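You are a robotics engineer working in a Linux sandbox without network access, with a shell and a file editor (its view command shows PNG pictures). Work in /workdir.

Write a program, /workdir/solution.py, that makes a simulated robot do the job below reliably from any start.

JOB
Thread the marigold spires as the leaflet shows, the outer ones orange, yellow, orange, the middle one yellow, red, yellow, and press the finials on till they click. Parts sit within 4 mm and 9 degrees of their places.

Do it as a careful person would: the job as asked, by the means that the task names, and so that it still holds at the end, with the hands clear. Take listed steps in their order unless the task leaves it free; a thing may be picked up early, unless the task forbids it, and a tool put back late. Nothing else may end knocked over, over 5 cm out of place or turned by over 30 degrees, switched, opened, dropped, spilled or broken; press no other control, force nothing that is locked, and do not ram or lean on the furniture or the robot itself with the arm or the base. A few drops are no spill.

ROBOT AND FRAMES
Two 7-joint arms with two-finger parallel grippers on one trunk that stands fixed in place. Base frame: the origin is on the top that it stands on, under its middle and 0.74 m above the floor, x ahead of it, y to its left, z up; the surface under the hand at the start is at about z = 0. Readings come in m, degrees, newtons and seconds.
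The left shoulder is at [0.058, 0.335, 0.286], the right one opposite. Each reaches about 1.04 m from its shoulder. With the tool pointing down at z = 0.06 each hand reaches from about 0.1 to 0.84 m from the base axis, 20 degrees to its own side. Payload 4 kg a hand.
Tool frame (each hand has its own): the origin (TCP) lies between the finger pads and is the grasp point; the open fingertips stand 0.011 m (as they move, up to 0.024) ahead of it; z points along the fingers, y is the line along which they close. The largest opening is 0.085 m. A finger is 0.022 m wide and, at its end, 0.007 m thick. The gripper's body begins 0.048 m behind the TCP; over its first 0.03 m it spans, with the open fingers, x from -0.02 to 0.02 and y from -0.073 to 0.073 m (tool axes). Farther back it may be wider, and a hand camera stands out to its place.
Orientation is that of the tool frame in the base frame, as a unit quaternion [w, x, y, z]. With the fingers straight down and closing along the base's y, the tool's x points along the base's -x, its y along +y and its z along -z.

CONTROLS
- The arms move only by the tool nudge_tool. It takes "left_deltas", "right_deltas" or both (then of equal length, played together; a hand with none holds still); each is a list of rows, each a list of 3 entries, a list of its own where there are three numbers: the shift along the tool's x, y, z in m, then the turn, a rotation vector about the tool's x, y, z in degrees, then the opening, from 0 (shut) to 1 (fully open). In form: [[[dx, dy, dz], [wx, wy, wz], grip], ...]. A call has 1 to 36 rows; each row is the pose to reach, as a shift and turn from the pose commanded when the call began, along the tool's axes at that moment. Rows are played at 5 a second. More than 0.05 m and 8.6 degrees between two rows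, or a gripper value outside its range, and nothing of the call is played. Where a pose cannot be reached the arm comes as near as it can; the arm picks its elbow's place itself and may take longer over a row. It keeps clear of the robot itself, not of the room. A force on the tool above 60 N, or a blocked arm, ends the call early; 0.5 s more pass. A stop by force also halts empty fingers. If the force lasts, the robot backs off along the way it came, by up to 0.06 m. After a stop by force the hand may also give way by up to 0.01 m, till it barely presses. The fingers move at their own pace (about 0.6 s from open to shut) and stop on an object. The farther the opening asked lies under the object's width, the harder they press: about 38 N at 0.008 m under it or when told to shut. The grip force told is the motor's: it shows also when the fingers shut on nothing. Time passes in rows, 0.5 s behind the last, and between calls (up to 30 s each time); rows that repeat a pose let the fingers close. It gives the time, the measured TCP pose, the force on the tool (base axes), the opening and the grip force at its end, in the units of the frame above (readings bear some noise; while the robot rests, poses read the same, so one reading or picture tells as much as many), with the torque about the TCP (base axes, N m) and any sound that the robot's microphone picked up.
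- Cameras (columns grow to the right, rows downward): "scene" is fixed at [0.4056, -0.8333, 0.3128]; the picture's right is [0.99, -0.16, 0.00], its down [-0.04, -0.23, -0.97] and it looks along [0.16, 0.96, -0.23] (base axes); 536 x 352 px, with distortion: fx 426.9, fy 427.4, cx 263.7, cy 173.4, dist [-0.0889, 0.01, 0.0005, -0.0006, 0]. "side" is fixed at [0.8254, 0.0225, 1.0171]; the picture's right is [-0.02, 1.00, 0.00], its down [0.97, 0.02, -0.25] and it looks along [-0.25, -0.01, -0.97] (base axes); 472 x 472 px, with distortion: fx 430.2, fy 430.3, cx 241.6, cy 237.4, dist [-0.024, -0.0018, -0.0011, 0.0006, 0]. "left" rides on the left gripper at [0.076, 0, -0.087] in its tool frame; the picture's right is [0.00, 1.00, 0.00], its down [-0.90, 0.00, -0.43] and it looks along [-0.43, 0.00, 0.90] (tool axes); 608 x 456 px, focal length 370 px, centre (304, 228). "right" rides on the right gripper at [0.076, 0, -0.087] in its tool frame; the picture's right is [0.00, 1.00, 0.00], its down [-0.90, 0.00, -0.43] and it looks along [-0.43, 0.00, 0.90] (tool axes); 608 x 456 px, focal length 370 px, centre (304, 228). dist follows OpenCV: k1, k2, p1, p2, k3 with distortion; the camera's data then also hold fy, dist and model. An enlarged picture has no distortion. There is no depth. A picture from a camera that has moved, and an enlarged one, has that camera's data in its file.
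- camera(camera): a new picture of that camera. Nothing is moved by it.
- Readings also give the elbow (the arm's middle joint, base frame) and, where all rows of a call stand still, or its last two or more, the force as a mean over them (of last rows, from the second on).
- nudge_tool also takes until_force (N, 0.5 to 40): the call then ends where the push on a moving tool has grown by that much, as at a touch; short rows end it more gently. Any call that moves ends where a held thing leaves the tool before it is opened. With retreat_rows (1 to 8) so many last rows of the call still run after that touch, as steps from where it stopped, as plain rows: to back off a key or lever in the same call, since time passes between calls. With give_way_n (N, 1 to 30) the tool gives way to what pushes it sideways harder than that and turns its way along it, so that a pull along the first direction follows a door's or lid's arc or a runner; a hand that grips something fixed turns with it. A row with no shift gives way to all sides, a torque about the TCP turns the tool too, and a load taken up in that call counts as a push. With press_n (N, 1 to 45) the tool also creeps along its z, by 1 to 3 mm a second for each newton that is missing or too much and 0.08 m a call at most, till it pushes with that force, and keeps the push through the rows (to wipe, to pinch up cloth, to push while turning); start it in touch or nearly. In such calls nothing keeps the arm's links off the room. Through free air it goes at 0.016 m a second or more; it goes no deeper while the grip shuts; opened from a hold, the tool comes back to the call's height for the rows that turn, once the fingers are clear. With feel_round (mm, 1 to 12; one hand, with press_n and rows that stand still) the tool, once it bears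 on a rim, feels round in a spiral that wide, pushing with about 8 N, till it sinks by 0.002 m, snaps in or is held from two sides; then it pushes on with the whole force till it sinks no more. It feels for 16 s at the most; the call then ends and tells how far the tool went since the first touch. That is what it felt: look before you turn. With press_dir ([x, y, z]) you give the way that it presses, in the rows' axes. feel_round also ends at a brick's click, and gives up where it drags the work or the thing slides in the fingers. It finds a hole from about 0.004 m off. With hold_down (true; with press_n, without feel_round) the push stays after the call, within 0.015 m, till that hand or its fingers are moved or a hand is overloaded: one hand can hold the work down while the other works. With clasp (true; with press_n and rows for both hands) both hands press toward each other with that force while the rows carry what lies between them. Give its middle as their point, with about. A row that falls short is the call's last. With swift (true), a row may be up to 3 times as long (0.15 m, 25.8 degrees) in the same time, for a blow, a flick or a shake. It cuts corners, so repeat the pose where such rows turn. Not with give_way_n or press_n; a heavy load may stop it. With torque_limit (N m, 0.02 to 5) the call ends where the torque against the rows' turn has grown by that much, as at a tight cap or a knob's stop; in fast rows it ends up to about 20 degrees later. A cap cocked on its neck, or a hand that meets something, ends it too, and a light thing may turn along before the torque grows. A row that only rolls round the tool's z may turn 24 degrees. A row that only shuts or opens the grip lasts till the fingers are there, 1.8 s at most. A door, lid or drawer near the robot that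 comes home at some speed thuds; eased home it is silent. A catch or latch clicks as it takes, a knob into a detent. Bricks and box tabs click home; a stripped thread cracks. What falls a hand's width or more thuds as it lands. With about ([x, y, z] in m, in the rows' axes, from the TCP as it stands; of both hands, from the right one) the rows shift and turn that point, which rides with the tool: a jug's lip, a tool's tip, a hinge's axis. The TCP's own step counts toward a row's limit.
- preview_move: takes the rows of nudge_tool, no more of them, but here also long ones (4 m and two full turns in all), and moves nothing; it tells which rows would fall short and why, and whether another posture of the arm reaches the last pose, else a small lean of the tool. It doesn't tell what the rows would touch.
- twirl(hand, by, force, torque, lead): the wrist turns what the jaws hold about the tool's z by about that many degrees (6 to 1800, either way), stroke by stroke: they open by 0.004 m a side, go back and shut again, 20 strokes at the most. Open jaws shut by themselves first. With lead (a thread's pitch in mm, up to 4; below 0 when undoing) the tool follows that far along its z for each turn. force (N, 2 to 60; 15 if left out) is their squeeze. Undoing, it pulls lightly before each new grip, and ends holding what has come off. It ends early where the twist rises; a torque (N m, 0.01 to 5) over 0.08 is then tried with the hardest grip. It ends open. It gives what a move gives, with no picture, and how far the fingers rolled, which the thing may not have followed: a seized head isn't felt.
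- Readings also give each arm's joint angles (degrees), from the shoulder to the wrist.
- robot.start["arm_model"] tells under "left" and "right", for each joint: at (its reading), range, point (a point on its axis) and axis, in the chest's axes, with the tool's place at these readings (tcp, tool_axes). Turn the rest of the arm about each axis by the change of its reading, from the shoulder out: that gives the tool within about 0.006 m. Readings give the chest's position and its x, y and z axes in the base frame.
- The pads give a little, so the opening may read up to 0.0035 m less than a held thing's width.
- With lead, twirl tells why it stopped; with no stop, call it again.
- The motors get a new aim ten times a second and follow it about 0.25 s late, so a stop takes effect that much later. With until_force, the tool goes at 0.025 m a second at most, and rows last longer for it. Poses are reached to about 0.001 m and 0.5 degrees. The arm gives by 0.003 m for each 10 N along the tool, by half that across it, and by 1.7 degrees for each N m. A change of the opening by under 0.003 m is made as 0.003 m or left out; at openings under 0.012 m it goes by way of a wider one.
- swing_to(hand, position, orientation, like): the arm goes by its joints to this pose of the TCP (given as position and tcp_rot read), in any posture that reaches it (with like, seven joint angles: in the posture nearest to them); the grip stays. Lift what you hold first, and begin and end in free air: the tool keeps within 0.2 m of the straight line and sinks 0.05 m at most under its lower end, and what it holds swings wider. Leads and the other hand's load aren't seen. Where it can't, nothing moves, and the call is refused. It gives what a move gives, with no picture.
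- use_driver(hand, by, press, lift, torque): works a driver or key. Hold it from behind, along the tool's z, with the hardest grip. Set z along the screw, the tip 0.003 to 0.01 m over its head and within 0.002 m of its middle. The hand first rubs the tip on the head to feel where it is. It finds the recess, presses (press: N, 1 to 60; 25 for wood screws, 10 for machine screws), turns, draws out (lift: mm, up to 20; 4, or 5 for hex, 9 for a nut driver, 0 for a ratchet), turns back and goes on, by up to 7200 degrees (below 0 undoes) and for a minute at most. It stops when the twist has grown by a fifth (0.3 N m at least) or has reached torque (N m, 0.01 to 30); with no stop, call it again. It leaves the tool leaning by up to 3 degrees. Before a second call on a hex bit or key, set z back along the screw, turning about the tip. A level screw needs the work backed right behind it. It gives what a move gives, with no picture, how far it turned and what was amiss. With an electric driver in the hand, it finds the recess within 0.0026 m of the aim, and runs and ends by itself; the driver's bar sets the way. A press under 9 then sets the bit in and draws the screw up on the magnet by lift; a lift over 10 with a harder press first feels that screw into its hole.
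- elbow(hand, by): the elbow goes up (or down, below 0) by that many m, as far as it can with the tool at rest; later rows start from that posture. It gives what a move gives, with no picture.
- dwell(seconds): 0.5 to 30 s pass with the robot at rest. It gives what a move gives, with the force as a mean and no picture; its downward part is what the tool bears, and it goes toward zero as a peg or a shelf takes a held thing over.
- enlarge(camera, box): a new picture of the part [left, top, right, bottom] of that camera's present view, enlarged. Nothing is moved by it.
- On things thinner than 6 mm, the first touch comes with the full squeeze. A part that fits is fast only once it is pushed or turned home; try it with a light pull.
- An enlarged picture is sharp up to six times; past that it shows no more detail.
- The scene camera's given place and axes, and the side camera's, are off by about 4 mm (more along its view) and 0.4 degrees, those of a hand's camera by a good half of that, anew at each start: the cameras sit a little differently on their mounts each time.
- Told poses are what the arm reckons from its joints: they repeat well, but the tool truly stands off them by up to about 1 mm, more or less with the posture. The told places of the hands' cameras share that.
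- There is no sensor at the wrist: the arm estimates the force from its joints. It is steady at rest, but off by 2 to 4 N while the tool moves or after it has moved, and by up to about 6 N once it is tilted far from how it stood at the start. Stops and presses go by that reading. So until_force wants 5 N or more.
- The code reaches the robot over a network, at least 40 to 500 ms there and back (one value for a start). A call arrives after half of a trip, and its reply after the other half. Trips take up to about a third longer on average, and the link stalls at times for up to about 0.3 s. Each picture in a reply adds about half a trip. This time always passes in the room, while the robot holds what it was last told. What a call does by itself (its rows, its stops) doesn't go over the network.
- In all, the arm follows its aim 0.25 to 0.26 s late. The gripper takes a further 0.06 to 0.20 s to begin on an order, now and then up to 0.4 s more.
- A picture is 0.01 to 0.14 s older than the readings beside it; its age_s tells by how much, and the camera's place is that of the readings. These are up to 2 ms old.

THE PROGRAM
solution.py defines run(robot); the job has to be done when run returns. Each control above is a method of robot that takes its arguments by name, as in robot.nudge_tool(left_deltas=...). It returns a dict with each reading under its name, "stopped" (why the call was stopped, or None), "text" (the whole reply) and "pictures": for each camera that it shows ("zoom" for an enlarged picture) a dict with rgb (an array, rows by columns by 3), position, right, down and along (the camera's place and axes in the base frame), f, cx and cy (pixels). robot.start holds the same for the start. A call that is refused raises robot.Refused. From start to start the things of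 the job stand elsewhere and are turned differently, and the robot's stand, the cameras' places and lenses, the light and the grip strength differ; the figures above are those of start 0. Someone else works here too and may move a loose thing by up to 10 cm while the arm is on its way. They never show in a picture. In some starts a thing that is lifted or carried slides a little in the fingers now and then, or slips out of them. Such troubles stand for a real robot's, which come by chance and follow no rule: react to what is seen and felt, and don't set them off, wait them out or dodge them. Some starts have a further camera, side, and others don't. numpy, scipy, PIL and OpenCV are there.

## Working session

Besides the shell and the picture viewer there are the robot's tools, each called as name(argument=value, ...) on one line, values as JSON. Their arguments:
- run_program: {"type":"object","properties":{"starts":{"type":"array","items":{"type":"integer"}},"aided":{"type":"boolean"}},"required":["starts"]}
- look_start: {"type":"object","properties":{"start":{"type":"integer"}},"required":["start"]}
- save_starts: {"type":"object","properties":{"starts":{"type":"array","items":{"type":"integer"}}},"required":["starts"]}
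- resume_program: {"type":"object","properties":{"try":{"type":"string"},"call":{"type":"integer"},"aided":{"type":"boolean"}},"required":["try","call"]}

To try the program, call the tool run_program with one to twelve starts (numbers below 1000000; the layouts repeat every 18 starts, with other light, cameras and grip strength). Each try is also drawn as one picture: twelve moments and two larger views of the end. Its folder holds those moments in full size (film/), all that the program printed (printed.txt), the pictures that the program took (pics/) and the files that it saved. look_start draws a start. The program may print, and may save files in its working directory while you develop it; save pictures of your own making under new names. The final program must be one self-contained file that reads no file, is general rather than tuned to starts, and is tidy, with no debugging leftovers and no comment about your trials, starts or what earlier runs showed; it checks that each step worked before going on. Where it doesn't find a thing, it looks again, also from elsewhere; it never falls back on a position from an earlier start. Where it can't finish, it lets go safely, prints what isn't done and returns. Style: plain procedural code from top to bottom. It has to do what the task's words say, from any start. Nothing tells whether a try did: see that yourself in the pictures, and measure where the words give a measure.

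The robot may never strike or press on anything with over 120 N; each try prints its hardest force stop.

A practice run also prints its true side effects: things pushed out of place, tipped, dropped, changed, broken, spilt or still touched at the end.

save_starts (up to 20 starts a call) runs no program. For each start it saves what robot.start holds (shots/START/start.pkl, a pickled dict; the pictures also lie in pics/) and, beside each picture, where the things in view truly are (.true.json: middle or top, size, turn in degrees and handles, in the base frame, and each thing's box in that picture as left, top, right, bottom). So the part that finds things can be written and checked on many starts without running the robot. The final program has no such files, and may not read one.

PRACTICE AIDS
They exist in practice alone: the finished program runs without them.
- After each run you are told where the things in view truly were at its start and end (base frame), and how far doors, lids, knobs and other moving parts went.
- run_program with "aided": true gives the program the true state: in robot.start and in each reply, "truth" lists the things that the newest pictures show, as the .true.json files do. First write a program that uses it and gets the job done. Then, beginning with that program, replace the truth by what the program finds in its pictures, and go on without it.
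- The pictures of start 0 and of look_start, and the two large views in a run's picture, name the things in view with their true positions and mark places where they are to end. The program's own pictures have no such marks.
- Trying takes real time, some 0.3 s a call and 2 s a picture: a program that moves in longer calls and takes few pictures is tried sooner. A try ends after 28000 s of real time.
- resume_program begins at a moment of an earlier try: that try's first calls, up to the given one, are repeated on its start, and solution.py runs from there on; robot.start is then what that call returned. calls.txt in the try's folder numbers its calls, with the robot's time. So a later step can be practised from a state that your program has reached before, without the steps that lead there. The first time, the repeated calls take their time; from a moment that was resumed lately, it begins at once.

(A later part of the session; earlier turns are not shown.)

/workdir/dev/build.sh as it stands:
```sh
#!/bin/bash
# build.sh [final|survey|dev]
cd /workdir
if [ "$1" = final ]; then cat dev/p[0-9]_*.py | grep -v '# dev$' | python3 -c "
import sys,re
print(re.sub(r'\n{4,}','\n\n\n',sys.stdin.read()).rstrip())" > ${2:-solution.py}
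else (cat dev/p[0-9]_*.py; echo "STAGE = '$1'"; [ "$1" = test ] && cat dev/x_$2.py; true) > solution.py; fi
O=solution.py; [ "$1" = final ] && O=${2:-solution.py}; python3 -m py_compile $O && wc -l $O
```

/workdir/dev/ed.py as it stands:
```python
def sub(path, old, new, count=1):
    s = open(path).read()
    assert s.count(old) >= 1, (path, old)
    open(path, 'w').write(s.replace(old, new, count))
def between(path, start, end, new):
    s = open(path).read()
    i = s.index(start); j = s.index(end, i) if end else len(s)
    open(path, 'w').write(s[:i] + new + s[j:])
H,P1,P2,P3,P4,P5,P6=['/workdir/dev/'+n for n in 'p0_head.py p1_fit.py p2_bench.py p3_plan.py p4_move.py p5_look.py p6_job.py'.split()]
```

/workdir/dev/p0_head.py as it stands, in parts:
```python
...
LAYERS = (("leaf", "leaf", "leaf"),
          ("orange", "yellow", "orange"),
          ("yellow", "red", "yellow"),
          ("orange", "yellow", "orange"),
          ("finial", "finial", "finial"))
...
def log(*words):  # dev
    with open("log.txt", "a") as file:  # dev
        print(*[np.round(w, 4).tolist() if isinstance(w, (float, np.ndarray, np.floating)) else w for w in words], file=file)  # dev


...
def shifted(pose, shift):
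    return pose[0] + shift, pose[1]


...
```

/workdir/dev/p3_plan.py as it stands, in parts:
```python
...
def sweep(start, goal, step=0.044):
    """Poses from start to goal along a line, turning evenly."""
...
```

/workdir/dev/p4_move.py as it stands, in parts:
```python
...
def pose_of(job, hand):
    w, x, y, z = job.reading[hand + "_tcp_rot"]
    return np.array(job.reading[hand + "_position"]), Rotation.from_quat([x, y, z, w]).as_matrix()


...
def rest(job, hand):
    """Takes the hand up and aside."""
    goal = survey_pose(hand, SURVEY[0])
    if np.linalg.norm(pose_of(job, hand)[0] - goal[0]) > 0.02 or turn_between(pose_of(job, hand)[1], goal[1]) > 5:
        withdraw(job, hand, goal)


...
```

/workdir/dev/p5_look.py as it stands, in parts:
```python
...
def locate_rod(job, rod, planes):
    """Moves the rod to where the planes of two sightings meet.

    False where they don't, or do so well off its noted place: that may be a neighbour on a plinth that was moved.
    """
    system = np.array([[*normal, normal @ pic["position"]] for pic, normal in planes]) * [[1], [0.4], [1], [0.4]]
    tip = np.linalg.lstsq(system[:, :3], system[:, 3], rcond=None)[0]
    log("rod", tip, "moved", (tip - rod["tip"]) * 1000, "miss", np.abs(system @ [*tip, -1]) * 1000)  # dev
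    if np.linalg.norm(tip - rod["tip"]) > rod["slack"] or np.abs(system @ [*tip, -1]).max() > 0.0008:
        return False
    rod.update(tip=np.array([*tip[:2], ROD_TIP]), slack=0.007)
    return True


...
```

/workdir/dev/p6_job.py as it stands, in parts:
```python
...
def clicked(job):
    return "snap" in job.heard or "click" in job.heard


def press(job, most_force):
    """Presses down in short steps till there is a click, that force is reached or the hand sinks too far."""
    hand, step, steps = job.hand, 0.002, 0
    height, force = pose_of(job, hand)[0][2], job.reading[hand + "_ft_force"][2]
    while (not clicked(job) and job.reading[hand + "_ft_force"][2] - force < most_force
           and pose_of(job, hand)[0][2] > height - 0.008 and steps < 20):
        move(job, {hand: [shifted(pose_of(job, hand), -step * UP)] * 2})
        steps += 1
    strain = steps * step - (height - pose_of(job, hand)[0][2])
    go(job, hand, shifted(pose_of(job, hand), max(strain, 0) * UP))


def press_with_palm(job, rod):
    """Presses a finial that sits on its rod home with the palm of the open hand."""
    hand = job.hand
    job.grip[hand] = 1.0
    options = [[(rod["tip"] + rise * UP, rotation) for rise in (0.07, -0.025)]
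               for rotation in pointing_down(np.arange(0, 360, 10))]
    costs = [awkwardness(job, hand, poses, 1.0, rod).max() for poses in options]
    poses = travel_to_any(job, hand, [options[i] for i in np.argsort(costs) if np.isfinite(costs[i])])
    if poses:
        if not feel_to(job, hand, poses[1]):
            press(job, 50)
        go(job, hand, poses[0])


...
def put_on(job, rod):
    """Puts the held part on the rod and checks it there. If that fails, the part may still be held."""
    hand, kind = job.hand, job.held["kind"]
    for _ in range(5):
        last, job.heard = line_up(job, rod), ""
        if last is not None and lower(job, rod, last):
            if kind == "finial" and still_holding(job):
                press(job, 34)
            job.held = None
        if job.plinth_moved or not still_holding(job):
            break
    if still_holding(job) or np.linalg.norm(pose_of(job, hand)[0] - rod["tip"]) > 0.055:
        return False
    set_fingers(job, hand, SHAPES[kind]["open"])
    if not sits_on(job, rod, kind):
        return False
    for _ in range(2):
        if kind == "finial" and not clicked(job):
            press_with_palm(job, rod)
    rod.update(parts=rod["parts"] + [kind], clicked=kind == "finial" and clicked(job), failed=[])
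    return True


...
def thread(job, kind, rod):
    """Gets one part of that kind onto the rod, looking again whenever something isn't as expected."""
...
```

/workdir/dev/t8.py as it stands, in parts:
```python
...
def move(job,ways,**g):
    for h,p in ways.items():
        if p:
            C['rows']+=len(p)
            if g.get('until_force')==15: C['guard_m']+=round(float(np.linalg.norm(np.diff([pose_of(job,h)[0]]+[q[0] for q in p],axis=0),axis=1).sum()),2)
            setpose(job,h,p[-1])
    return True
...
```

View /workdir/dev/m1.png

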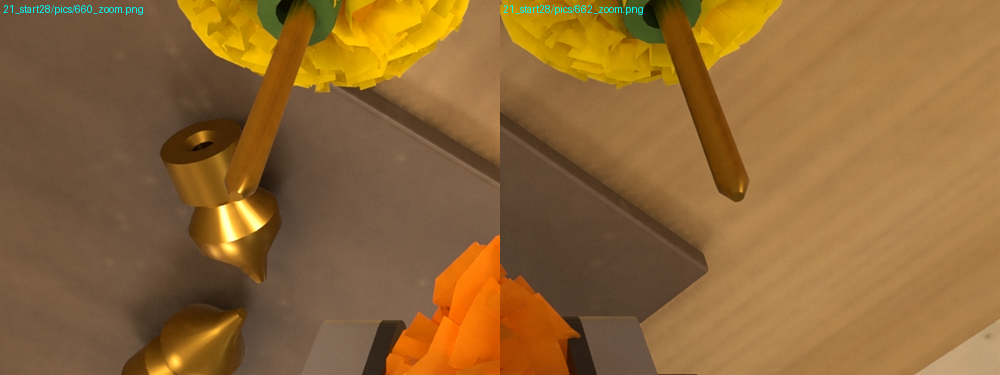

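```bash
cd /workdir; cat > dev/e57.py <<'E'
from ed import *
sub(P5,'''    if np.linalg.norm(tip - rod["tip"]) > rod["slack"] or np.abs(system @ [*tip, -1]).max() > 0.0008:
        return False
''','''    if np.abs(system @ [*tip, -1]).max() > 0.0008:
        # Brass behind the tip can hide its end; the shaft then has to stand just where it was noted.
        return np.abs(system[::2] @ [*rod["tip"], -1]).max() < 0.0006
    if np.linalg.norm(tip - rod["tip"]) > rod["slack"]:
        return False
''')
E
cd dev; python3 e57.py; cat > x_palm.py <<'E'


def test(job):
    global press
    real = press
    press = lambda job, force: real(job, force if force > 40 else 1)
    for layer in LAYERS[-1:]:
        for rod in job.rods:
            rod["parts"] = ["leaf", "orange", "yellow", "orange"]
    global LAYERS_DONE
    for rod in job.rods:
        thread(job, "finial", rod)
        log("RESULT", rod["clicked"])
    rest(job, job.hand)
E
cd ..; dev/build.sh test palm
```

```text
1557 solution.py
```

run_program(starts=[2,5,9], aided=true)

```text
start 2: the program ran to its end; ended at 343 s after 230 calls; force stops 0; side effects: none; picture: runs/022_start2/film.png
truly, at the start (base frame, m): teak plinth middle [0.426, 0.006, 0.075], turned 145.0 degrees; leaf ring middle [0.313, -0.132, 0.016], turned 83.0 degrees; leaf ring middle [0.201, -0.115, 0.016], turned -44.0 degrees; leaf ring middle [0.309, -0.349, 0.013], turned 165.0 degrees; orange silk marigold middle [0.667, 0.104, 0.024], turned 127.0 degrees; yellow silk marigold middle [0.795, 0.2, 0.024], turned 167.0 degrees; orange silk marigold middle [0.731, 0.152, 0.024], turned -153.0 degrees; yellow silk marigold middle [0.748, 0.264, 0.024], turned -113.0 degrees; red silk marigold middle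 [0.704, 0.347, 0.024], turned -12.0 degrees; yellow silk marigold middle [0.572, 0.232, 0.024], turned -33.0 degrees; orange silk marigold middle [0.619, 0.168, 0.024], turned 7.0 degrees; yellow silk marigold middle [0.636, 0.28, 0.024], turned 47.0 degrees; orange silk marigold middle [0.683, 0.216, 0.024], turned 87.0 degrees; brass finial middle [0.272, -0.239, 0.018], turned -135.0 degrees; brass finial middle [0.332, -0.208, 0.019], turned 172.0 degrees; brass finial middle [0.42, -0.096, 0.01], turned -118.0 degrees
truly, at the end (base frame, m): teak plinth middle [0.426, 0.006, 0.075], turned 145.0 degrees; leaf ring middle [0.313, -0.132, 0.016], turned 83.0 degrees; leaf ring middle [0.201, -0.115, 0.016], turned -44.0 degrees; leaf ring middle [0.309, -0.349, 0.013], turned 165.0 degrees; orange silk marigold middle [0.667, 0.104, 0.024], turned 127.0 degrees; yellow silk marigold middle [0.795, 0.2, 0.024], turned 167.0 degrees; orange silk marigold middle [0.731, 0.152, 0.024], turned -153.0 degrees; yellow silk marigold middle [0.748, 0.264, 0.024], turned -113.0 degrees; red silk marigold middle [0.704, 0.347, 0.024], turned -12.0 degrees; yellow silk marigold middle [0.572, 0.232, 0.024], turned -33.0 degrees; orange silk marigold middle [0.619, 0.168, 0.024], turned 7.0 degrees; yellow silk marigold middle [0.636, 0.28, 0.024], turned 47.0 degrees; orange silk marigold middle [0.683, 0.216, 0.024], turned 87.0 degrees; brass finial middle [0.496, -0.043, 0.162], turned -49.0 degrees; brass finial middle [0.426, 0.006, 0.162], turned -165.0 degrees; brass finial middle [0.356, 0.054, 0.162], turned -46.0 degrees

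start 5: the program ran to its end; ended at 421 s after 262 calls; force stops 0; side effects: none; picture: runs/022_start5/film.png
truly, at the start (base frame, m): teak plinth middle [0.503, 0.013, 0.075], turned 122.0 degrees; leaf ring middle [0.478, -0.277, 0.008], turned 142.0 degrees; leaf ring middle [0.314, -0.288, 0.016], turned 70.0 degrees; leaf ring middle [0.195, -0.187, 0.016], turned 163.0 degrees; orange silk marigold middle [0.755, 0.093, 0.024], turned 147.0 degrees; yellow silk marigold middle [0.842, 0.227, 0.024], turned -173.0 degrees; orange silk marigold middle [0.798, 0.16, 0.024], turned -133.0 degrees; yellow silk marigold middle [0.775, 0.27, 0.024], turned -93.0 degrees; red silk marigold middle [0.726, 0.342, 0.024], turned 78.0 degrees; yellow silk marigold middle [0.621, 0.18, 0.024], turned -13.0 degrees; orange silk marigold middle [0.688, 0.136, 0.024], turned 27.0 degrees; yellow silk marigold middle [0.664, 0.247, 0.024], turned 67.0 degrees; orange silk marigold middle [0.731, 0.203, 0.024], turned 107.0 degrees; brass finial middle [0.371, -0.299, 0.019], turned 148.0 degrees; brass finial middle [0.349, -0.203, 0.019], turned 178.0 degrees; brass finial middle [0.395, -0.132, 0.019], turned -22.0 degrees
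truly, at the end (base frame, m): teak plinth middle [0.503, 0.013, 0.075], turned 122.0 degrees; leaf ring middle [0.478, -0.277, 0.008], turned 142.0 degrees; leaf ring middle [0.314, -0.288, 0.016], turned 70.0 degrees; leaf ring middle [0.195, -0.187, 0.016], turned 163.0 degrees; orange silk marigold middle [0.755, 0.093, 0.024], turned 147.0 degrees; yellow silk marigold middle [0.842, 0.227, 0.024], turned -173.0 degrees; orange silk marigold middle [0.798, 0.16, 0.024], turned -133.0 degrees; yellow silk marigold middle [0.775, 0.27, 0.024], turned -93.0 degrees; red silk marigold middle [0.726, 0.342, 0.024], turned 78.0 degrees; yellow silk marigold middle [0.621, 0.18, 0.024], turned -13.0 degrees; orange silk marigold middle [0.688, 0.136, 0.024], turned 27.0 degrees; yellow silk marigold middle [0.664, 0.247, 0.024], turned 67.0 degrees; orange silk marigold middle [0.731, 0.203, 0.024], turned 107.0 degrees; brass finial middle [0.503, 0.013, 0.162], turned 166.0 degrees; brass finial middle [0.548, -0.06, 0.162], turned -167.0 degrees; brass finial middle [0.459, 0.085, 0.162], turned -35.0 degrees

start 9: the program ran to its end; ended at 689 s after 396 calls; force stops 0; side effects: none; picture: runs/022_start9/film.png
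truly, at the start (base frame, m): teak plinth middle [0.479, 0.074, 0.075], turned -96.0 degrees; leaf ring middle [0.262, -0.212, 0.016], turned 135.0 degrees; leaf ring middle [0.304, -0.141, 0.016], turned 160.0 degrees; leaf ring middle [0.423, -0.122, 0.016], turned -63.0 degrees; orange silk marigold middle [0.741, 0.094, 0.024], turned 130.0 degrees; yellow silk marigold middle [0.864, 0.196, 0.024], turned 170.0 degrees; orange silk marigold middle [0.802, 0.145, 0.024], turned -150.0 degrees; yellow silk marigold middle [0.813, 0.258, 0.024], turned -110.0 degrees; red silk marigold middle [0.779, 0.349, 0.024], turned -36.0 degrees; yellow silk marigold middle [0.639, 0.218, 0.024], turned -30.0 degrees; orange silk marigold middle [0.69, 0.156, 0.024], turned 10.0 degrees; yellow silk marigold middle [0.7, 0.269, 0.024], turned 50.0 degrees; orange silk marigold middle [0.751, 0.207, 0.024], turned 90.0 degrees; brass finial middle [0.196, -0.199, 0.019], turned 102.0 degrees; brass finial middle [0.376, -0.237, 0.019], turned -158.0 degrees; brass finial middle [0.359, -0.175, 0.019], turned -68.0 degrees
truly, at the end (base frame, m): teak plinth middle [0.479, 0.073, 0.075], turned -96.0 degrees; leaf ring middle [0.262, -0.212, 0.016], turned 135.0 degrees; leaf ring middle [0.304, -0.141, 0.016], turned 160.0 degrees; leaf ring middle [0.423, -0.122, 0.016], turned -63.0 degrees; orange silk marigold middle [0.741, 0.094, 0.024], turned 130.0 degrees; yellow silk marigold middle [0.864, 0.196, 0.024], turned 170.0 degrees; orange silk marigold middle [0.802, 0.145, 0.024], turned -150.0 degrees; yellow silk marigold middle [0.813, 0.258, 0.024], turned -110.0 degrees; red silk marigold middle [0.779, 0.349, 0.024], turned -36.0 degrees; yellow silk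 marigold middle [0.639, 0.218, 0.024], turned -30.0 degrees; orange silk marigold middle [0.69, 0.156, 0.024], turned 10.0 degrees; yellow silk marigold middle [0.7, 0.269, 0.024], turned 50.0 degrees; orange silk marigold middle [0.751, 0.207, 0.024], turned 90.0 degrees; brass finial middle [0.48, 0.071, 0.159], turned 86.0 degrees; brass finial middle [0.472, -0.013, 0.159], turned -154.0 degrees; brass finial middle [0.488, 0.158, 0.162], turned 74.0 degrees
```

```bash
cd /workdir; grep -c RESULT runs/022*/log.txt; grep -h RESULT runs/022*/log.txt | tr '\n' ' '; n=$(grep -n RESULT runs/022_start2/log.txt | head -1 | cut -d: -f1); sed -n "$((n-18)),$((n))p" runs/022_start2/log.txt | cut -c1-210; n=$(grep -n RESULT runs/022_start9/log.txt | head -1 | cut -d: -f1); sed -n "$((n-50)),$((n))p" runs/022_start9/log.txt | cut -c1-200
```

```text
runs/022_start2/log.txt:3
runs/022_start5/log.txt:3
runs/022_start9/log.txt:3
RESULT True RESULT True RESULT True RESULT True RESULT True RESULT True RESULT False RESULT False RESULT True move right 3 [0.5031, -0.0613, 0.1714] err [-0.4, 0.0, 0.3] 0.2 F [-1.3, 1.5, 1.8] 0.0215 39.0 [1, 50, -2, 87, -56, 79, -43] eo=0.01  t=155
move right 2 [0.5027, -0.0613, 0.1697] err [0.1, 0.1, 1.9] 0.2 F [-1.9, 1.2, 5.7] 0.0215 38.6 [1, 50, -2, 87, -56, 79, -43] eo=0.01  t=156
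move right 2 [0.5028, -0.0612, 0.1735] err [0.0, 0.0, -1.7] 0.2 F [-1.9, 1.6, 2.4] 0.0215 38.7 [1, 50, -2, 87, -56, 79, -44] eo=0.01  t=157
move right 4 [0.5028, -0.0612, 0.1718] err [0.0, 0.0, -0.1] 0.0 F [-1.8, 1.5, 1.8] 0.036 0.0 [1, 50, -2, 87, -56, 79, -44] eo=0.01  t=159
move right 3 [0.5178, -0.102, 0.1964] err [0.3, -0.5, 0.6] 0.0 F [-2.2, 2.4, -0.1] 0.036 0.1 [-3, 49, 0, 83, -53, 85, -46] eo=0.01  t=160
   fit [0.496, -0.0416, 0.1418] [-0.0016, 0.0, 1.0] petals 0.00 agree 0.85 painted 1.00
measure finial [0.496, -0.0416, 0.1628] tilt 0.1 az 180 truth (1.4, [-0.0, 1.4, -0.2], 0)
move right 1 [0.5181, -0.1025, 0.22] err [-0.4, -0.1, -0.7] 0.2 F [-1.5, 0.2, 0.0] 0.0853 0.1 [-3, 47, 0, 82, -53, 87, -48] eo=0.01  t=162
swing right [0.4962, -0.0413, 0.26] err [-0.1, -0.2, -0.3] dq [37, -16, 0, -10, 53, -11, -46] off [0, 0, 2, 1, -1, 0, 1] dt=3.5  t=165
move right 2 [0.4962, -0.0413, 0.22] err [0.1, -0.3, 0.4] 0.4 F [-1.4, 0.7, 1.3] 0.0853 0.0 [35, 33, 2, 77, -1, 70, -92] eo=0.00  t=167
move right 20 [0.4962, -0.0413, 0.125] err [0.8, 1.4, 10.6] 0.0 F [-1.2, 0.4, 2.5] 0.0853 0.2 [34, 38, 1, 85, -1, 57, -93] eo=0.00 ['stopped in row 20 (right hand): the force on the tool changed by as much as w
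move right 2 [0.497, -0.0399, 0.1336] err [-0.2, -0.8, 1.8] 0.0 F [-0.9, 1.3, 4.8] 0.0853 0.0 [34, 38, 1, 85, -1, 57, -93] eo=0.00  t=172
move right 2 [0.4968, -0.0407, 0.1334] err [0.7, 0.7, 2.1] 0.3 F [-1.2, 1.0, 8.0] 0.0853 0.1 [34, 38, 1, 85, -1, 57, -93] eo=0.00  t=174
move right 2 [0.4975, -0.04, 0.1335] err [0.3, -0.2, 2.0] 0.0 F [-1.7, 1.2, 11.5] 0.0853 0.1 [34, 38, 1, 85, -1, 57, -93] eo=0.00  t=175
move right 2 [0.4978, -0.0402, 0.1335] err [0.1, 0.5, 1.9] 0.2 F [-1.2, 0.7, 14.4] 0.0853 0.1 [34, 38, 1, 85, -1, 56, -93] eo=0.00  t=176
move right 2 [0.4979, -0.0397, 0.1334] err [-0.6, 0.0, 0.9] 0.2 F [-2.8, -0.6, 16.4] 0.0853 0.1 [34, 38, 1, 85, -1, 56, -93] eo=0.00 ['heard: snap'] t=177
move right 2 [0.4973, -0.0397, 0.143] err [-1.0, -0.8, -8.6] 0.7 F [-1.3, 1.9, 2.7] 0.0853 0.1 [34, 38, 1, 85, -1, 57, -93] eo=0.00  t=178
move right 4 [0.4962, -0.0413, 0.22] err [0.3, -0.7, 0.4] 0.3 F [-1.0, 1.3, 1.1] 0.0853 0.1 [34, 33, 1, 78, -1, 69, -93] eo=0.00  t=179
RESULT True
move left 4 [0.454, -0.0189, 0.1719] err [-0.7, 0.3, -0.6] 0.0 F [-0.5, -1.1, 3.6] 0.0359 0.0 [68, 39, 1, 99, 58, 60, 50] eo=0.00  t=173
move left 3 [0.4192, -0.0334, 0.2047] err [0.1, 0.1, -0.1] 0.1 F [-0.1, -1.1, 1.5] 0.0359 0.0 [71, 36, -1, 97, 54, 66, 52] eo=0.01  t=174
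   fit [0.4724, -0.0105, 0.1409] [0.0078, 0.0105, 0.9999] petals 0.00 agree 0.77 painted 0.97
measure finial [0.4726, -0.0103, 0.1619] tilt 0.7 az 54 truth (2.9, [2.6, 0.7, -1.1], 0)
swing left [0.47, -0.0113, 0.26] err [0.3, 0.2, -0.4] dq [-31, -3, 1, -27, -54, 11, 28] off [-1, 0, -1, 1, 0, 0, 0] dt=4.3  t=178
move left 2 [0.47, -0.0113, 0.22] err [-0.2, 0.0, 0.5] 0.4 F [-1.1, -0.9, 0.6] 0.085 0.1 [40, 34, 0, 75, 0, 70, 81] eo=0.00  t=180
move left 20 [0.47, -0.0113, 0.125] err [0.0, 0.0, 11.2] 0.4 F [-0.6, -0.4, 3.7] 0.085 0.1 [39, 40, -1, 82, 0, 59, 80] eo=0.01 ['stopped in row 20 (left hand): the force on the tool changed by as much
move left 2 [0.47, -0.0113, 0.1342] err [-0.1, 0.0, 1.9] 0.3 F [-0.4, -0.8, 5.0] 0.085 0.0 [39, 39, -1, 82, 0, 58, 80] eo=0.01  t=186
move left 2 [0.4699, -0.0113, 0.1341] err [0.4, -0.5, 2.0] 0.2 F [-1.9, 0.2, 8.3] 0.085 0.1 [39, 39, -1, 82, 1, 58, 80] eo=0.01  t=187
move left 2 [0.4703, -0.0118, 0.1341] err [0.1, -0.8, 1.9] 0.1 F [-2.3, 1.1, 12.3] 0.085 0.0 [39, 39, -1, 83, 1, 58, 80] eo=0.01  t=188
move left 2 [0.4704, -0.0126, 0.134] err [0.1, -0.3, 1.9] 0.3 F [-2.4, 1.5, 14.7] 0.085 0.0 [39, 39, -1, 83, 1, 58, 80] eo=0.01  t=190
move left 2 [0.4705, -0.0129, 0.1339] err [1.0, -0.2, 1.7] 0.3 F [-2.6, 0.6, 17.3] 0.085 0.0 [39, 39, -1, 83, 1, 58, 80] eo=0.01  t=191
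move left 2 [0.4715, -0.0131, 0.1336] err [0.9, -0.8, 1.9] 0.1 F [-2.1, 1.0, 18.5] 0.085 0.1 [39, 39, -1, 83, 1, 57, 80] eo=0.01  t=192
move left 2 [0.4724, -0.0139, 0.1335] err [0.4, -0.2, 1.7] 0.2 F [-0.5, 0.9, 20.6] 0.085 0.1 [39, 39, -1, 82, 1, 57, 80] eo=0.01  t=193
move left 2 [0.4728, -0.0141, 0.1332] err [-0.2, -0.5, -1.5] 0.2 F [-1.9, -0.3, 20.2] 0.085 0.0 [39, 40, -1, 83, 1, 57, 80] eo=0.01  t=194
move left 2 [0.4726, -0.0146, 0.1297] err [0.3, -0.1, 2.0] 0.1 F [-1.2, -0.3, 22.6] 0.085 0.1 [39, 40, -1, 83, 1, 57, 80] eo=0.01  t=196
move left 2 [0.4729, -0.0147, 0.1297] err [0.7, -0.7, 1.8] 0.3 F [-0.8, -1.1, 25.8] 0.085 0.2 [39, 40, -1, 83, 1, 57, 80] eo=0.01  t=197
move left 2 [0.4736, -0.0154, 0.1295] err [0.2, -0.1, 2.0] 0.1 F [-1.8, -0.2, 29.3] 0.085 0.0 [39, 40, -1, 83, 1, 56, 80] eo=0.01  t=198
move left 2 [0.4738, -0.0155, 0.1295] err [0.1, -0.1, 1.9] 0.1 F [-2.6, 0.6, 30.8] 0.085 0.0 [39, 40, -1, 83, 1, 56, 80] eo=0.01  t=199
move left 2 [0.4739, -0.0156, 0.1294] err [0.2, -0.1, 2.0] 0.3 F [-4.1, 1.8, 34.1] 0.085 0.0 [39, 40, -1, 83, 1, 56, 80] eo=0.01  t=200
move left 2 [0.4741, -0.0157, 0.1294] err [0.0, -0.1, 2.3] 0.3 F [-3.7, 1.7, 36.9] 0.085 0.0 [39, 39, -1, 83, 1, 56, 80] eo=0.01  t=202
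move left 2 [0.4741, -0.0158, 0.1297] err [0.1, -0.3, 1.9] 0.3 F [-4.8, 2.6, 39.8] 0.085 0.2 [39, 39, -1, 84, 1, 55, 80] eo=0.01  t=203
move left 2 [0.4742, -0.0161, 0.1296] err [0.1, -0.1, 2.0] 0.1 F [-5.5, 3.4, 43.0] 0.085 0.1 [39, 39, -1, 84, 1, 55, 80] eo=0.01  t=204
move left 2 [0.4743, -0.0162, 0.1296] err [0.2, -0.1, 2.0] 0.3 F [-6.5, 4.4, 46.3] 0.085 0.1 [39, 39, -1, 84, 1, 55, 80] eo=0.01  t=205
move left 2 [0.4745, -0.0163, 0.1296] err [0.0, -0.1, 1.8] 0.2 F [-6.2, 4.2, 49.0] 0.085 0.0 [39, 39, -1, 84, 1, 54, 80] eo=0.01  t=206
move left 2 [0.4745, -0.0164, 0.1294] err [0.2, -0.1, 2.0] 0.3 F [-7.8, 5.6, 52.4] 0.085 0.0 [39, 39, -1, 84, 1, 54, 80] eo=0.01  t=208
move left 2 [0.4747, -0.0165, 0.1294] err [0.2, -0.2, 2.0] 0.2 F [-9.5, 7.0, 55.8] 0.085 0.1 [39, 39, -1, 85, 1, 54, 80] eo=0.01  t=209
move left 3 [0.4749, -0.0167, 0.1666] err [-4.5, 4.3, -34.0] 2.8 F [0.1, -1.3, 4.7] 0.085 0.1 [39, 40, -1, 82, 1, 58, 80] eo=0.01  t=210
move left 4 [0.47, -0.0113, 0.22] err [-0.1, 0.3, -1.1] 0.3 F [-1.0, 0.0, 1.7] 0.085 0.1 [38, 34, -2, 75, 1, 71, 80] eo=0.01  t=212
move left 2 [0.47, -0.0113, 0.22] err [0.1, 0.3, -0.2] 0.6 F [-2.3, -1.0, 1.1] 0.085 0.1 [38, 34, -2, 75, 1, 70, 79] eo=0.01  t=213
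move left 19 [0.47, -0.0113, 0.125] err [0.1, 0.1, 7.3] 0.2 F [-1.2, -1.1, 2.1] 0.085 0.0 [39, 40, -1, 83, 1, 58, 80] eo=0.01 ['stopped in row 19 (left hand): the force on the tool changed by as much 
move left 2 [0.4701, -0.0112, 0.1303] err [0.2, -0.1, 1.9] 0.3 F [-1.9, -0.4, 4.6] 0.085 0.1 [39, 40, -1, 83, 1, 57, 80] eo=0.01  t=219
move left 2 [0.4703, -0.0113, 0.1302] err [0.1, -0.1, 1.9] 0.3 F [-3.1, 0.6, 7.7] 0.085 0.1 [39, 39, -1, 83, 1, 57, 80] eo=0.01  t=220
move left 2 [0.4704, -0.0114, 0.1301] err [0.1, -0.1, 2.0] 0.2 F [-2.4, 0.2, 10.5] 0.085 0.0 [39, 39, -1, 83, 1, 57, 80] eo=0.01  t=222
move left 2 [0.4705, -0.0115, 0.1301] err [0.2, 0.2, 1.9] 0.2 F [-3.4, 0.9, 13.7] 0.085 0.0 [39, 39, -1, 84, 1, 56, 80] eo=0.01  t=223
move left 2 [0.4707, -0.0113, 0.13] err [0.2, -0.2, 1.9] 0.3 F [-4.6, 2.2, 17.1] 0.085 0.2 [39, 39, -1, 84, 1, 56, 79] eo=0.01  t=224
move left 2 [0.4709, -0.0115, 0.1299] err [0.1, -0.2, 1.9] 0.2 F [-4.4, 3.3, 19.9] 0.085 0.0 [39, 39, -1, 84, 1, 56, 79] eo=0.01  t=225
move left 2 [0.471, -0.0117, 0.1298] err [0.2, -0.1, 1.9] 0.3 F [-5.4, 4.2, 23.3] 0.085 0.0 [39, 39, -1, 84, 1, 55, 79] eo=0.01  t=226
move left 2 [0.4712, -0.0118, 0.1297] err [0.1, -0.1, 1.8] 0.1 F [-6.4, 4.6, 25.2] 0.085 0.1 [39, 39, -1, 84, 1, 55, 79] eo=0.01  t=228
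move left 2 [0.4713, -0.0119, 0.1295] err [0.5, -0.2, 2.0] 0.2 F [-6.6, 5.5, 28.1] 0.085 0.0 [39, 39, -1, 84, 1, 55, 79] eo=0.01  t=229
move left 2 [0.4718, -0.0121, 0.1295] err [-0.1, -0.1, 1.9] 0.3 F [-7.1, 5.7, 31.0] 0.085 0.0 [39, 39, -1, 85, 1, 55, 79] eo=0.01  t=230
move left 2 [0.4717, -0.0122, 0.1294] err [0.4, -0.4, 1.9] 0.2 F [-7.4, 6.8, 33.3] 0.085 0.1 [39, 39, -1, 85, 1, 54, 79] eo=0.01  t=231
move left 2 [0.4721, -0.0126, 0.1293] err [0.2, -0.1, 2.0] 0.1 F [-7.6, 7.6, 36.7] 0.085 0.0 [39, 39, -1, 85, 1, 54, 79] eo=0.01  t=232
move left 2 [0.4723, -0.0127, 0.1293] err [0.9, -0.4, 2.2] 0.3 F [-8.5, 8.5, 41.1] 0.085 0.2 [39, 39, -1, 85, 1, 54, 79] eo=0.01  t=234
move left 2 [0.4732, -0.0131, 0.1295] err [0.1, -0.2, 2.0] 0.3 F [-8.7, 8.6, 44.4] 0.085 0.1 [39, 38, -1, 85, 1, 54, 79] eo=0.01  t=235
move left 2 [0.4733, -0.0133, 0.1295] err [-0.6, -0.1, 1.8] 0.0 F [-9.6, 8.3, 47.5] 0.085 0.1 [39, 38, -1, 86, 1, 53, 79] eo=0.01  t=236
move left 2 [0.4727, -0.0134, 0.1293] err [0.5, -0.2, 2.0] 0.3 F [-9.8, 8.8, 50.7] 0.085 0.1 [39, 38, -1, 86, 1, 53, 79] eo=0.01  t=237
move left 2 [0.4732, -0.0136, 0.1293] err [0.0, -0.1, 2.1] 0.2 F [-10.5, 9.6, 54.3] 0.085 0.1 [39, 38, -1, 86, 1, 53, 79] eo=0.01  t=238
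move left 3 [0.4732, -0.0137, 0.1645] err [-2.9, 1.8, -32.3] 3.1 F [0.5, -1.0, 3.6] 0.085 0.0 [39, 40, -2, 83, 1, 58, 79] eo=0.01  t=240
move left 4 [0.47, -0.0113, 0.22] err [0.1, 0.2, -1.3] 0.6 F [-0.6, 0.6, 1.6] 0.085 0.0 [38, 34, -3, 75, 2, 71, 80] eo=0.01  t=241
RESULT False
```

```bash
cd /workdir; n=$(grep -n RESULT runs/022_start9/log.txt | head -1 | cut -d: -f1); sed -n "$((n-62)),$((n-50))p" runs/022_start9/log.txt | cut -c1-260;  n=$(grep -n RESULT runs/022_start9/log.txt | tail -1 | cut -d: -f1); sed -n "$((n-22)),$((n))p" runs/022_start9/log.txt | cut -c1-170; grep -B1 "heard: snap" runs/01[3-9]*/log.txt runs/02[01]*/log.txt | grep -v "^--" | grep -v snap | sed -E 's/.*F \[([^]]*)\].*/\1/' | awk -F, '{printf "%.0f(%.0f) ", $3, sqrt($1*$1+$2*$2)}'
```

```text
   fit [0.4699, -0.0113, 0.1503] rod agree 2.42 steep 0.3
move left 3 [0.4635, -0.0412, 0.1971] err [0.4, 0.2, 0.4] 0.3 F [-0.7, -1.3, 1.1] 0.0215 35.6 [68, 39, 1, 93, 56, 64, 55] eo=0.00  t=163
   fit [0.47, -0.0113, 0.1498] rod agree 2.16 steep 0.3
rod [0.47, -0.0113, 0.1501] moved [0.1162, -0.2844, 0.0532] miss [0.0031, 0.0871, 0.0011, 0.0874]
move left 3 [0.4535, -0.0186, 0.1868] err [0.0, -0.1, 0.1] 0.3 F [-1.0, -0.5, 1.5] 0.0215 35.8 [68, 37, 1, 98, 57, 61, 52] eo=0.00  t=165
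   fit [0.4697, -0.0116, 0.1573] [-0.0005, 0.0073, 1.0] petals 0.00 agree 0.76 painted 0.89
measure finial [0.4697, -0.0115, 0.1783] tilt 0.4 az 94 truth (1.8, [1.7, 0.5, 0.3], 0)
held [10.1087, 0.4396, 32.9665] [-0.7441, -0.0106, -0.668]
move left 1 [0.4538, -0.0186, 0.1865] err [-0.1, -0.3, 0.5] 0.2 F [0.0, -0.3, 1.5] 0.0215 35.5 [68, 38, 1, 98, 57, 62, 52] eo=0.00  t=167
move left 4 [0.4538, -0.0186, 0.1715] err [0.2, -0.1, 0.5] 0.3 F [-0.5, -1.5, 3.9] 0.0215 35.9 [68, 39, 1, 99, 58, 60, 50] eo=0.00  t=168
move left 2 [0.454, -0.0187, 0.17] err [0.1, -0.3, 1.8] 0.2 F [-0.9, -1.1, 6.9] 0.0215 36.0 [68, 39, 1, 99, 58, 60, 50] eo=0.00  t=170
move left 2 [0.4541, -0.019, 0.1736] err [-0.1, 0.1, -1.7] 0.1 F [-0.8, -1.1, 5.6] 0.0215 35.4 [68, 39, 1, 99, 58, 60, 50] eo=0.00  t=171
move left 4 [0.454, -0.0189, 0.1719] err [-0.7, 0.3, -0.6] 0.0 F [-0.5, -1.1, 3.6] 0.0359 0.0 [68, 39, 1, 99, 58, 60, 50] eo=0.00  t=173
move left 1 [0.4968, 0.172, 0.1874] err [0.2, 0.1, -0.0] 0.2 F [-2.4, -1.8, 2.1] 0.0211 35.8 [-4, 46, 0, 80, -37, 87, -43] eo=0.00  t=652
move left 3 [0.4968, 0.172, 0.1724] err [-0.3, -0.0, -0.0] 0.4 F [0.7, -0.5, 2.9] 0.0211 35.5 [-4, 47, 0, 81, -37, 85, -42] eo=0.01  t=653
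move left 2 [0.4965, 0.172, 0.1704] err [0.1, -0.1, 1.9] 0.3 F [0.2, -0.3, 6.3] 0.0211 35.9 [-4, 47, 0, 81, -37, 85, -42] eo=0.00  t=654
move left 2 [0.4966, 0.1719, 0.1742] err [0.0, 0.0, -1.8] 0.2 F [0.0, -0.9, 3.4] 0.0211 35.7 [-4, 47, 0, 81, -37, 85, -42] eo=0.01  t=656
move left 4 [0.4966, 0.1719, 0.1724] err [0.0, 0.0, 0.0] 0.0 F [-0.3, -1.0, 3.0] 0.0355 0.1 [-4, 47, 0, 81, -37, 85, -42] eo=0.01  t=658
move left 3 [0.5156, 0.2035, 0.2062] err [-0.1, -0.6, 0.2] 0.0 F [-1.2, -1.4, 3.1] 0.0355 0.1 [-7, 47, 0, 74, -36, 93, -44] eo=0.00  t=659
   fit [0.4885, 0.1577, 0.1415] [0.0059, -0.0027, 1.0] petals 0.00 agree 0.92 painted 0.95
measure finial [0.4886, 0.1576, 0.1625] tilt 0.4 az -25 truth (0.9, [0.6, -0.4, -0.5], 0)
move left 1 [0.5155, 0.2029, 0.22] err [-0.4, 0.2, -0.3] 0.2 F [-1.7, -0.9, 2.8] 0.0846 0.0 [-7, 46, 0, 73, -36, 94, -45] eo=0.00  t=661
swing left [0.488, 0.1569, 0.26] err [-0.4, 0.4, 0.4] dq [29, -22, 0, 13, 36, -23, -38] off [0, 0, 2, 0, -1, 0, 1] dt=2.9  t=664
move left 2 [0.488, 0.1569, 0.22] err [0.3, -1.0, -0.7] 0.0 F [-1.0, -0.8, 2.6] 0.0846 0.1 [23, 25, 2, 91, -1, 64, -81] eo=0.00  t=665
move left 19 [0.488, 0.1569, 0.125] err [1.3, -0.4, 11.2] 0.1 F [-0.7, -1.4, 3.2] 0.0846 0.0 [22, 31, 0, 98, 0, 50, -82] eo=0.00 ['stopped in row 19 (left hand): the forc
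move left 2 [0.4893, 0.1565, 0.1342] err [-0.4, 0.4, 1.9] 0.2 F [-0.3, -1.7, 5.5] 0.0846 0.0 [22, 31, 0, 98, 0, 50, -82] eo=0.00  t=671
move left 2 [0.4889, 0.1569, 0.1341] err [0.8, -0.3, 1.9] 0.1 F [-1.9, -1.3, 9.0] 0.0846 0.0 [22, 31, 0, 98, 0, 50, -82] eo=0.00  t=673
move left 2 [0.4897, 0.1566, 0.134] err [0.1, -0.1, 2.0] 0.2 F [-1.9, -1.4, 12.2] 0.0846 0.1 [22, 31, 0, 98, 0, 50, -82] eo=0.00  t=674
move left 2 [0.4898, 0.1565, 0.134] err [0.3, -0.1, 1.7] 0.1 F [-1.9, -0.3, 15.7] 0.0846 0.1 [22, 31, 0, 98, 0, 50, -82] eo=0.00  t=675
move left 2 [0.4901, 0.1564, 0.1337] err [0.3, -0.5, 1.9] 0.2 F [-1.1, -0.1, 19.1] 0.0846 0.2 [22, 31, 0, 98, 0, 50, -82] eo=0.00  t=676
move left 2 [0.4904, 0.1559, 0.1336] err [0.6, -0.2, 1.8] 0.1 F [-1.8, -0.5, 22.1] 0.0846 0.2 [22, 31, 0, 98, 0, 50, -82] eo=0.00  t=677
move left 2 [0.491, 0.1557, 0.1334] err [1.1, -0.3, 2.0] 0.1 F [-1.5, -1.0, 23.5] 0.0846 0.1 [22, 31, 0, 98, 0, 50, -82] eo=0.00  t=679
move left 2 [0.4921, 0.1554, 0.1334] err [0.1, -0.2, 1.4] 0.2 F [-0.7, -0.3, 26.8] 0.0846 0.0 [22, 31, 0, 98, 0, 49, -82] eo=0.00 ['heard: snap'] t=680
move left 2 [0.4922, 0.1552, 0.1494] err [-3.6, 1.9, -14.6] 1.1 F [-1.0, -1.2, 2.1] 0.0846 0.1 [22, 32, 0, 98, 0, 50, -82] eo=0.00  t=681
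move left 4 [0.488, 0.1569, 0.22] err [-0.7, 0.1, -0.2] 0.2 F [0.0, 0.0, 1.0] 0.0846 0.0 [22, 25, 1, 91, 0, 64, -82] eo=0.00  t=683
RESULT True
21(5) -1(3) 19(4) 16(2) 18(2) 19(2) 21(4) 16(2) 22(5) 13(2) 12(5) 14(4) 14(3) 15(6) 23(5) 18(4) 14(6) 10(3) 20(2) 16(2) 14(4) 12(3) 10(4) 21(3) 19(2) 15(5) 26(5) 16(2) 15(2) 17(5) 19(5) 24(5) 21(1) 16(1) 11(1) 24(7) 23(2) 22(9) 19(6) 21(1) 18(6) 18(2) 15(4) 20(7) 17(5) 14(3) 14(2) 13(3) 11(3) 13(4) 14(2) 29(2) 21(3) 19(4) 22(4) 12(3) 9(2) 17(2) 11(4) 26(4) 15(3) 13(6) 13(4) 23(5) 12(4) 15(2) 23(6) 22(5) 21(5) 
```

View /workdir/runs/022_start9/film.png

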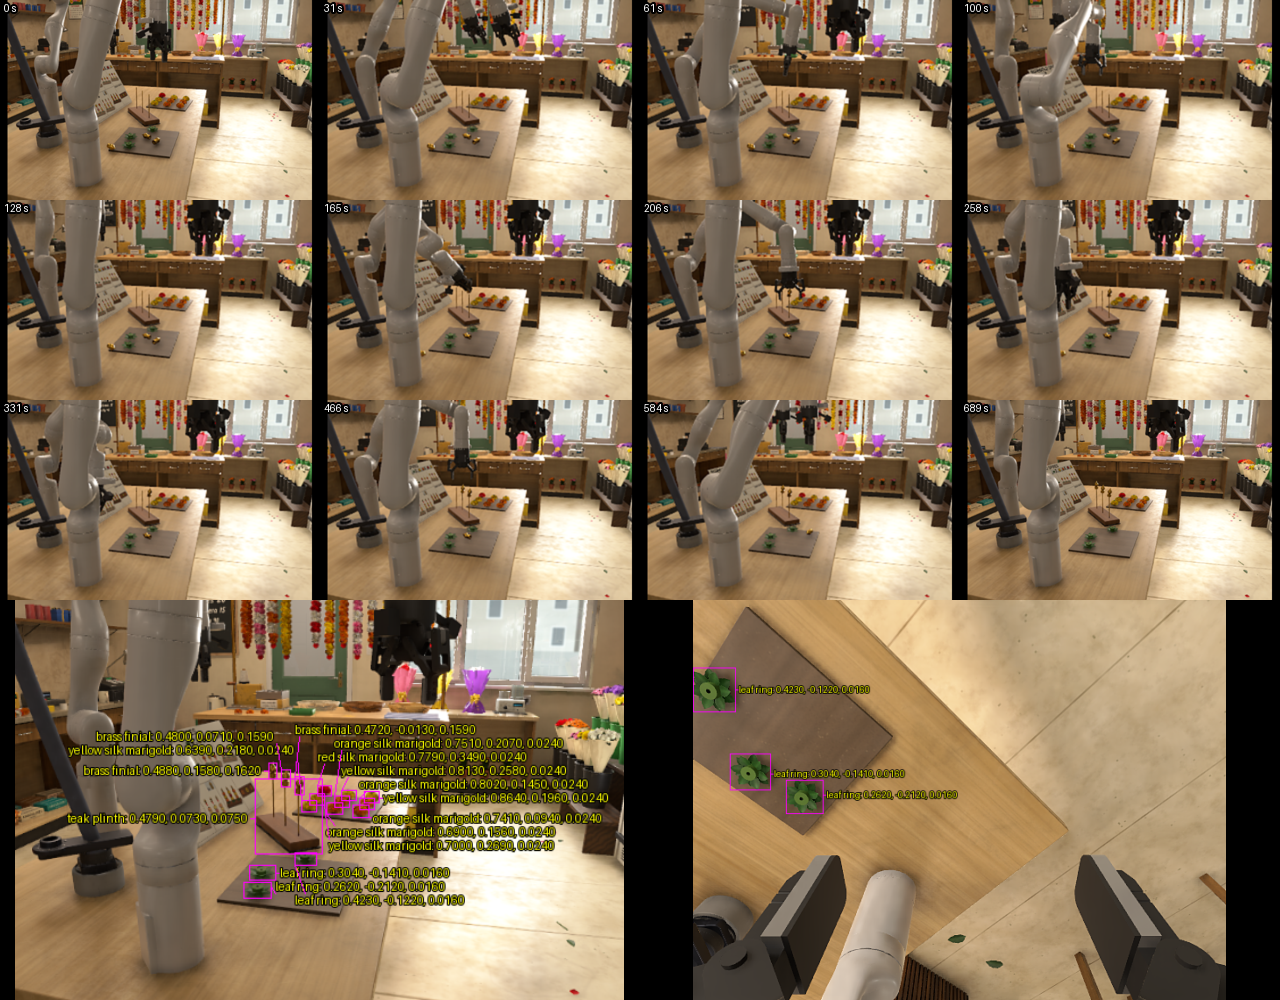

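```bash
cd /workdir; cat > dev/e58.py <<'E'
from ed import *
between(P6,'def press(job','def press_with_palm','''def press(job, most_force):
    """Presses straight down in short steps till there is a click, that force is reached or the hand sinks too far.

    The arm gives under the load, so each step makes up for its sideways drift; the last move takes the load off.
    """
    hand = job.hand
    start, force = pose_of(job, hand)[0], job.reading[hand + "_ft_force"][2]
    commanded = start
    for _ in range(22):
        here = pose_of(job, hand)
        if clicked(job) or job.reading[hand + "_ft_force"][2] - force > most_force or here[0][2] < start[2] - 0.008:
            break
        step = np.append(start[:2] - here[0][:2], -0.002)
        move(job, {hand: [shifted(here, step)] * 2})
        commanded = commanded + step
    here = pose_of(job, hand)
    move(job, {hand: sweep(here, shifted(here, here[0] - commanded))})


''')
sub(P6,'press(job, 34)','press(job, 42)')
sub(P6,'press(job, 50)','press(job, 48)')
sub('/workdir/dev/x_palm.py','force > 40','force > 45')
E
cd dev; python3 e58.py; cd ..; dev/build.sh test palm
```

```text
1564 solution.py
```

run_program(starts=[9], aided=true)

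```text
start 9: the program ran to its end; ended at 535 s after 290 calls; force stops 0; side effects: none; picture: runs/023_start9/film.png
truly, at the start (base frame, m): teak plinth middle [0.479, 0.074, 0.075], turned -96.0 degrees; leaf ring middle [0.262, -0.212, 0.016], turned 135.0 degrees; leaf ring middle [0.304, -0.141, 0.016], turned 160.0 degrees; leaf ring middle [0.423, -0.122, 0.016], turned -63.0 degrees; orange silk marigold middle [0.741, 0.094, 0.024], turned 130.0 degrees; yellow silk marigold middle [0.864, 0.196, 0.024], turned 170.0 degrees; orange silk marigold middle [0.802, 0.145, 0.024], turned -150.0 degrees; yellow silk marigold middle [0.813, 0.258, 0.024], turned -110.0 degrees; red silk marigold middle [0.779, 0.349, 0.024], turned -36.0 degrees; yellow silk marigold middle [0.639, 0.218, 0.024], turned -30.0 degrees; orange silk marigold middle [0.69, 0.156, 0.024], turned 10.0 degrees; yellow silk marigold middle [0.7, 0.269, 0.024], turned 50.0 degrees; orange silk marigold middle [0.751, 0.207, 0.024], turned 90.0 degrees; brass finial middle [0.196, -0.199, 0.019], turned 102.0 degrees; brass finial middle [0.376, -0.237, 0.019], turned -158.0 degrees; brass finial middle [0.359, -0.175, 0.019], turned -68.0 degrees
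truly, at the end (base frame, m): teak plinth middle [0.479, 0.074, 0.075], turned -96.0 degrees; leaf ring middle [0.261, -0.212, 0.016], turned 135.0 degrees; leaf ring middle [0.304, -0.142, 0.016], turned 160.0 degrees; leaf ring middle [0.423, -0.122, 0.016], turned -63.0 degrees; orange silk marigold middle [0.741, 0.094, 0.024], turned 130.0 degrees; yellow silk marigold middle [0.864, 0.196, 0.024], turned 170.0 degrees; orange silk marigold middle [0.802, 0.145, 0.024], turned -150.0 degrees; yellow silk marigold middle [0.813, 0.258, 0.024], turned -110.0 degrees; red silk marigold middle [0.779, 0.349, 0.024], turned -36.0 degrees; yellow silk marigold middle [0.639, 0.218, 0.024], turned -30.0 degrees; orange silk marigold middle [0.69, 0.156, 0.024], turned 10.0 degrees; yellow silk marigold middle [0.7, 0.269, 0.024], turned 50.0 degrees; orange silk marigold middle [0.751, 0.207, 0.024], turned 90.0 degrees; brass finial middle [0.479, 0.074, 0.162], turned 87.0 degrees; brass finial middle [0.47, -0.011, 0.162], turned -156.0 degrees; brass finial middle [0.488, 0.158, 0.162], turned -140.0 degrees
```

```bash
cd /workdir; grep -B3 -A3 "heard: snap" runs/023_start9/log.txt | cut -c1-175
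```

```text
move left 2 [0.4702, -0.0116, 0.1339] err [0.7, -0.4, 1.9] 0.0 F [-2.4, -0.4, 23.4] 0.085 0.1 [40, 39, 0, 84, 0, 56, 80] eo=0.00  t=197
move left 2 [0.4702, -0.0116, 0.1338] err [-0.4, -0.2, 1.8] 0.2 F [-1.4, -0.1, 24.2] 0.085 0.1 [40, 38, 0, 84, 0, 56, 80] eo=0.00  t=198
move left 2 [0.4702, -0.0116, 0.1336] err [1.0, 0.0, 1.8] 0.2 F [-1.2, -0.1, 26.9] 0.085 0.1 [40, 39, 0, 84, 0, 56, 80] eo=0.00  t=199
move left 2 [0.4702, -0.0116, 0.1334] err [0.2, -0.7, 1.3] 0.2 F [-0.4, 0.2, 29.2] 0.085 0.1 [40, 39, 0, 84, 0, 56, 80] eo=0.00 ['heard: snap'] t=200
move left 1 [0.475, -0.0156, 0.1533] err [-5.0, 3.8, -18.2] 1.4 F [-1.7, -0.7, 1.5] 0.085 0.0 [40, 39, 0, 83, 0, 58, 80] eo=0.01  t=202
move left 4 [0.4705, -0.0109, 0.22] err [1.3, -0.3, -0.7] 0.0 F [-0.8, -1.8, 1.1] 0.085 0.1 [39, 34, -1, 75, 1, 71, 80] eo=0.01  t=203
RESULT True
--
move left 2 [0.4806, 0.0744, 0.1336] err [0.4, -0.4, 2.0] 0.2 F [-1.1, 0.7, 19.1] 0.0846 0.2 [32, 34, 1, 92, -1, 52, -80] eo=0.00  t=406
move left 2 [0.4806, 0.0744, 0.1336] err [0.6, -0.5, 1.9] 0.1 F [-1.2, 1.1, 22.7] 0.0846 0.0 [32, 34, 1, 93, -1, 52, -80] eo=0.00  t=407
move left 2 [0.4806, 0.0744, 0.1335] err [0.5, -0.5, 1.9] 0.2 F [-0.9, 0.0, 25.8] 0.0846 0.1 [32, 34, 1, 93, -1, 52, -80] eo=0.00  t=408
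move left 2 [0.4806, 0.0744, 0.1334] err [0.5, -0.3, 1.4] 0.0 F [0.3, -1.8, 25.3] 0.0846 0.0 [32, 34, 1, 93, -1, 52, -80] eo=0.00 ['heard: snap'] t=410
move left 1 [0.4851, 0.0708, 0.1494] err [-4.6, 3.7, -14.4] 1.0 F [-1.2, -0.2, 2.8] 0.0846 0.0 [32, 35, 1, 92, -1, 53, -80] eo=0.00  t=411
move left 4 [0.4806, 0.0741, 0.22] err [0.6, 0.1, -0.2] 0.1 F [-1.0, -0.5, 1.2] 0.0846 0.1 [32, 29, 2, 84, -1, 67, -80] eo=0.00  t=412
RESULT True
--
move left 2 [0.4897, 0.1586, 0.1337] err [0.8, -0.4, 1.9] 0.1 F [-1.0, -0.4, 19.9] 0.085 0.0 [22, 31, 1, 98, -1, 50, -81] eo=0.00  t=522
move left 2 [0.4897, 0.1586, 0.1336] err [0.3, -0.4, 2.1] 0.1 F [-0.1, -0.9, 22.6] 0.085 0.0 [22, 31, 1, 99, -1, 49, -81] eo=0.00  t=524
move left 2 [0.4897, 0.1586, 0.1337] err [0.5, -0.2, 1.9] 0.3 F [-0.3, -1.3, 25.5] 0.085 0.1 [22, 31, 1, 99, -1, 49, -81] eo=0.00  t=525
move left 2 [0.4897, 0.1586, 0.1336] err [0.5, -0.1, 1.0] 0.2 F [0.0, -0.8, 28.4] 0.085 0.2 [22, 31, 1, 99, -1, 49, -81] eo=0.00 ['heard: snap'] t=526
move left 1 [0.4947, 0.1566, 0.149] err [-5.1, 2.2, -14.0] 1.0 F [-2.8, -0.4, 5.6] 0.085 0.1 [22, 31, 1, 98, -1, 50, -81] eo=0.00  t=527
move left 4 [0.4894, 0.1591, 0.22] err [0.8, -0.4, -0.8] 0.2 F [-0.1, -0.7, 1.9] 0.085 0.1 [22, 25, 1, 91, -1, 64, -81] eo=0.00  t=529
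RESULT True
```

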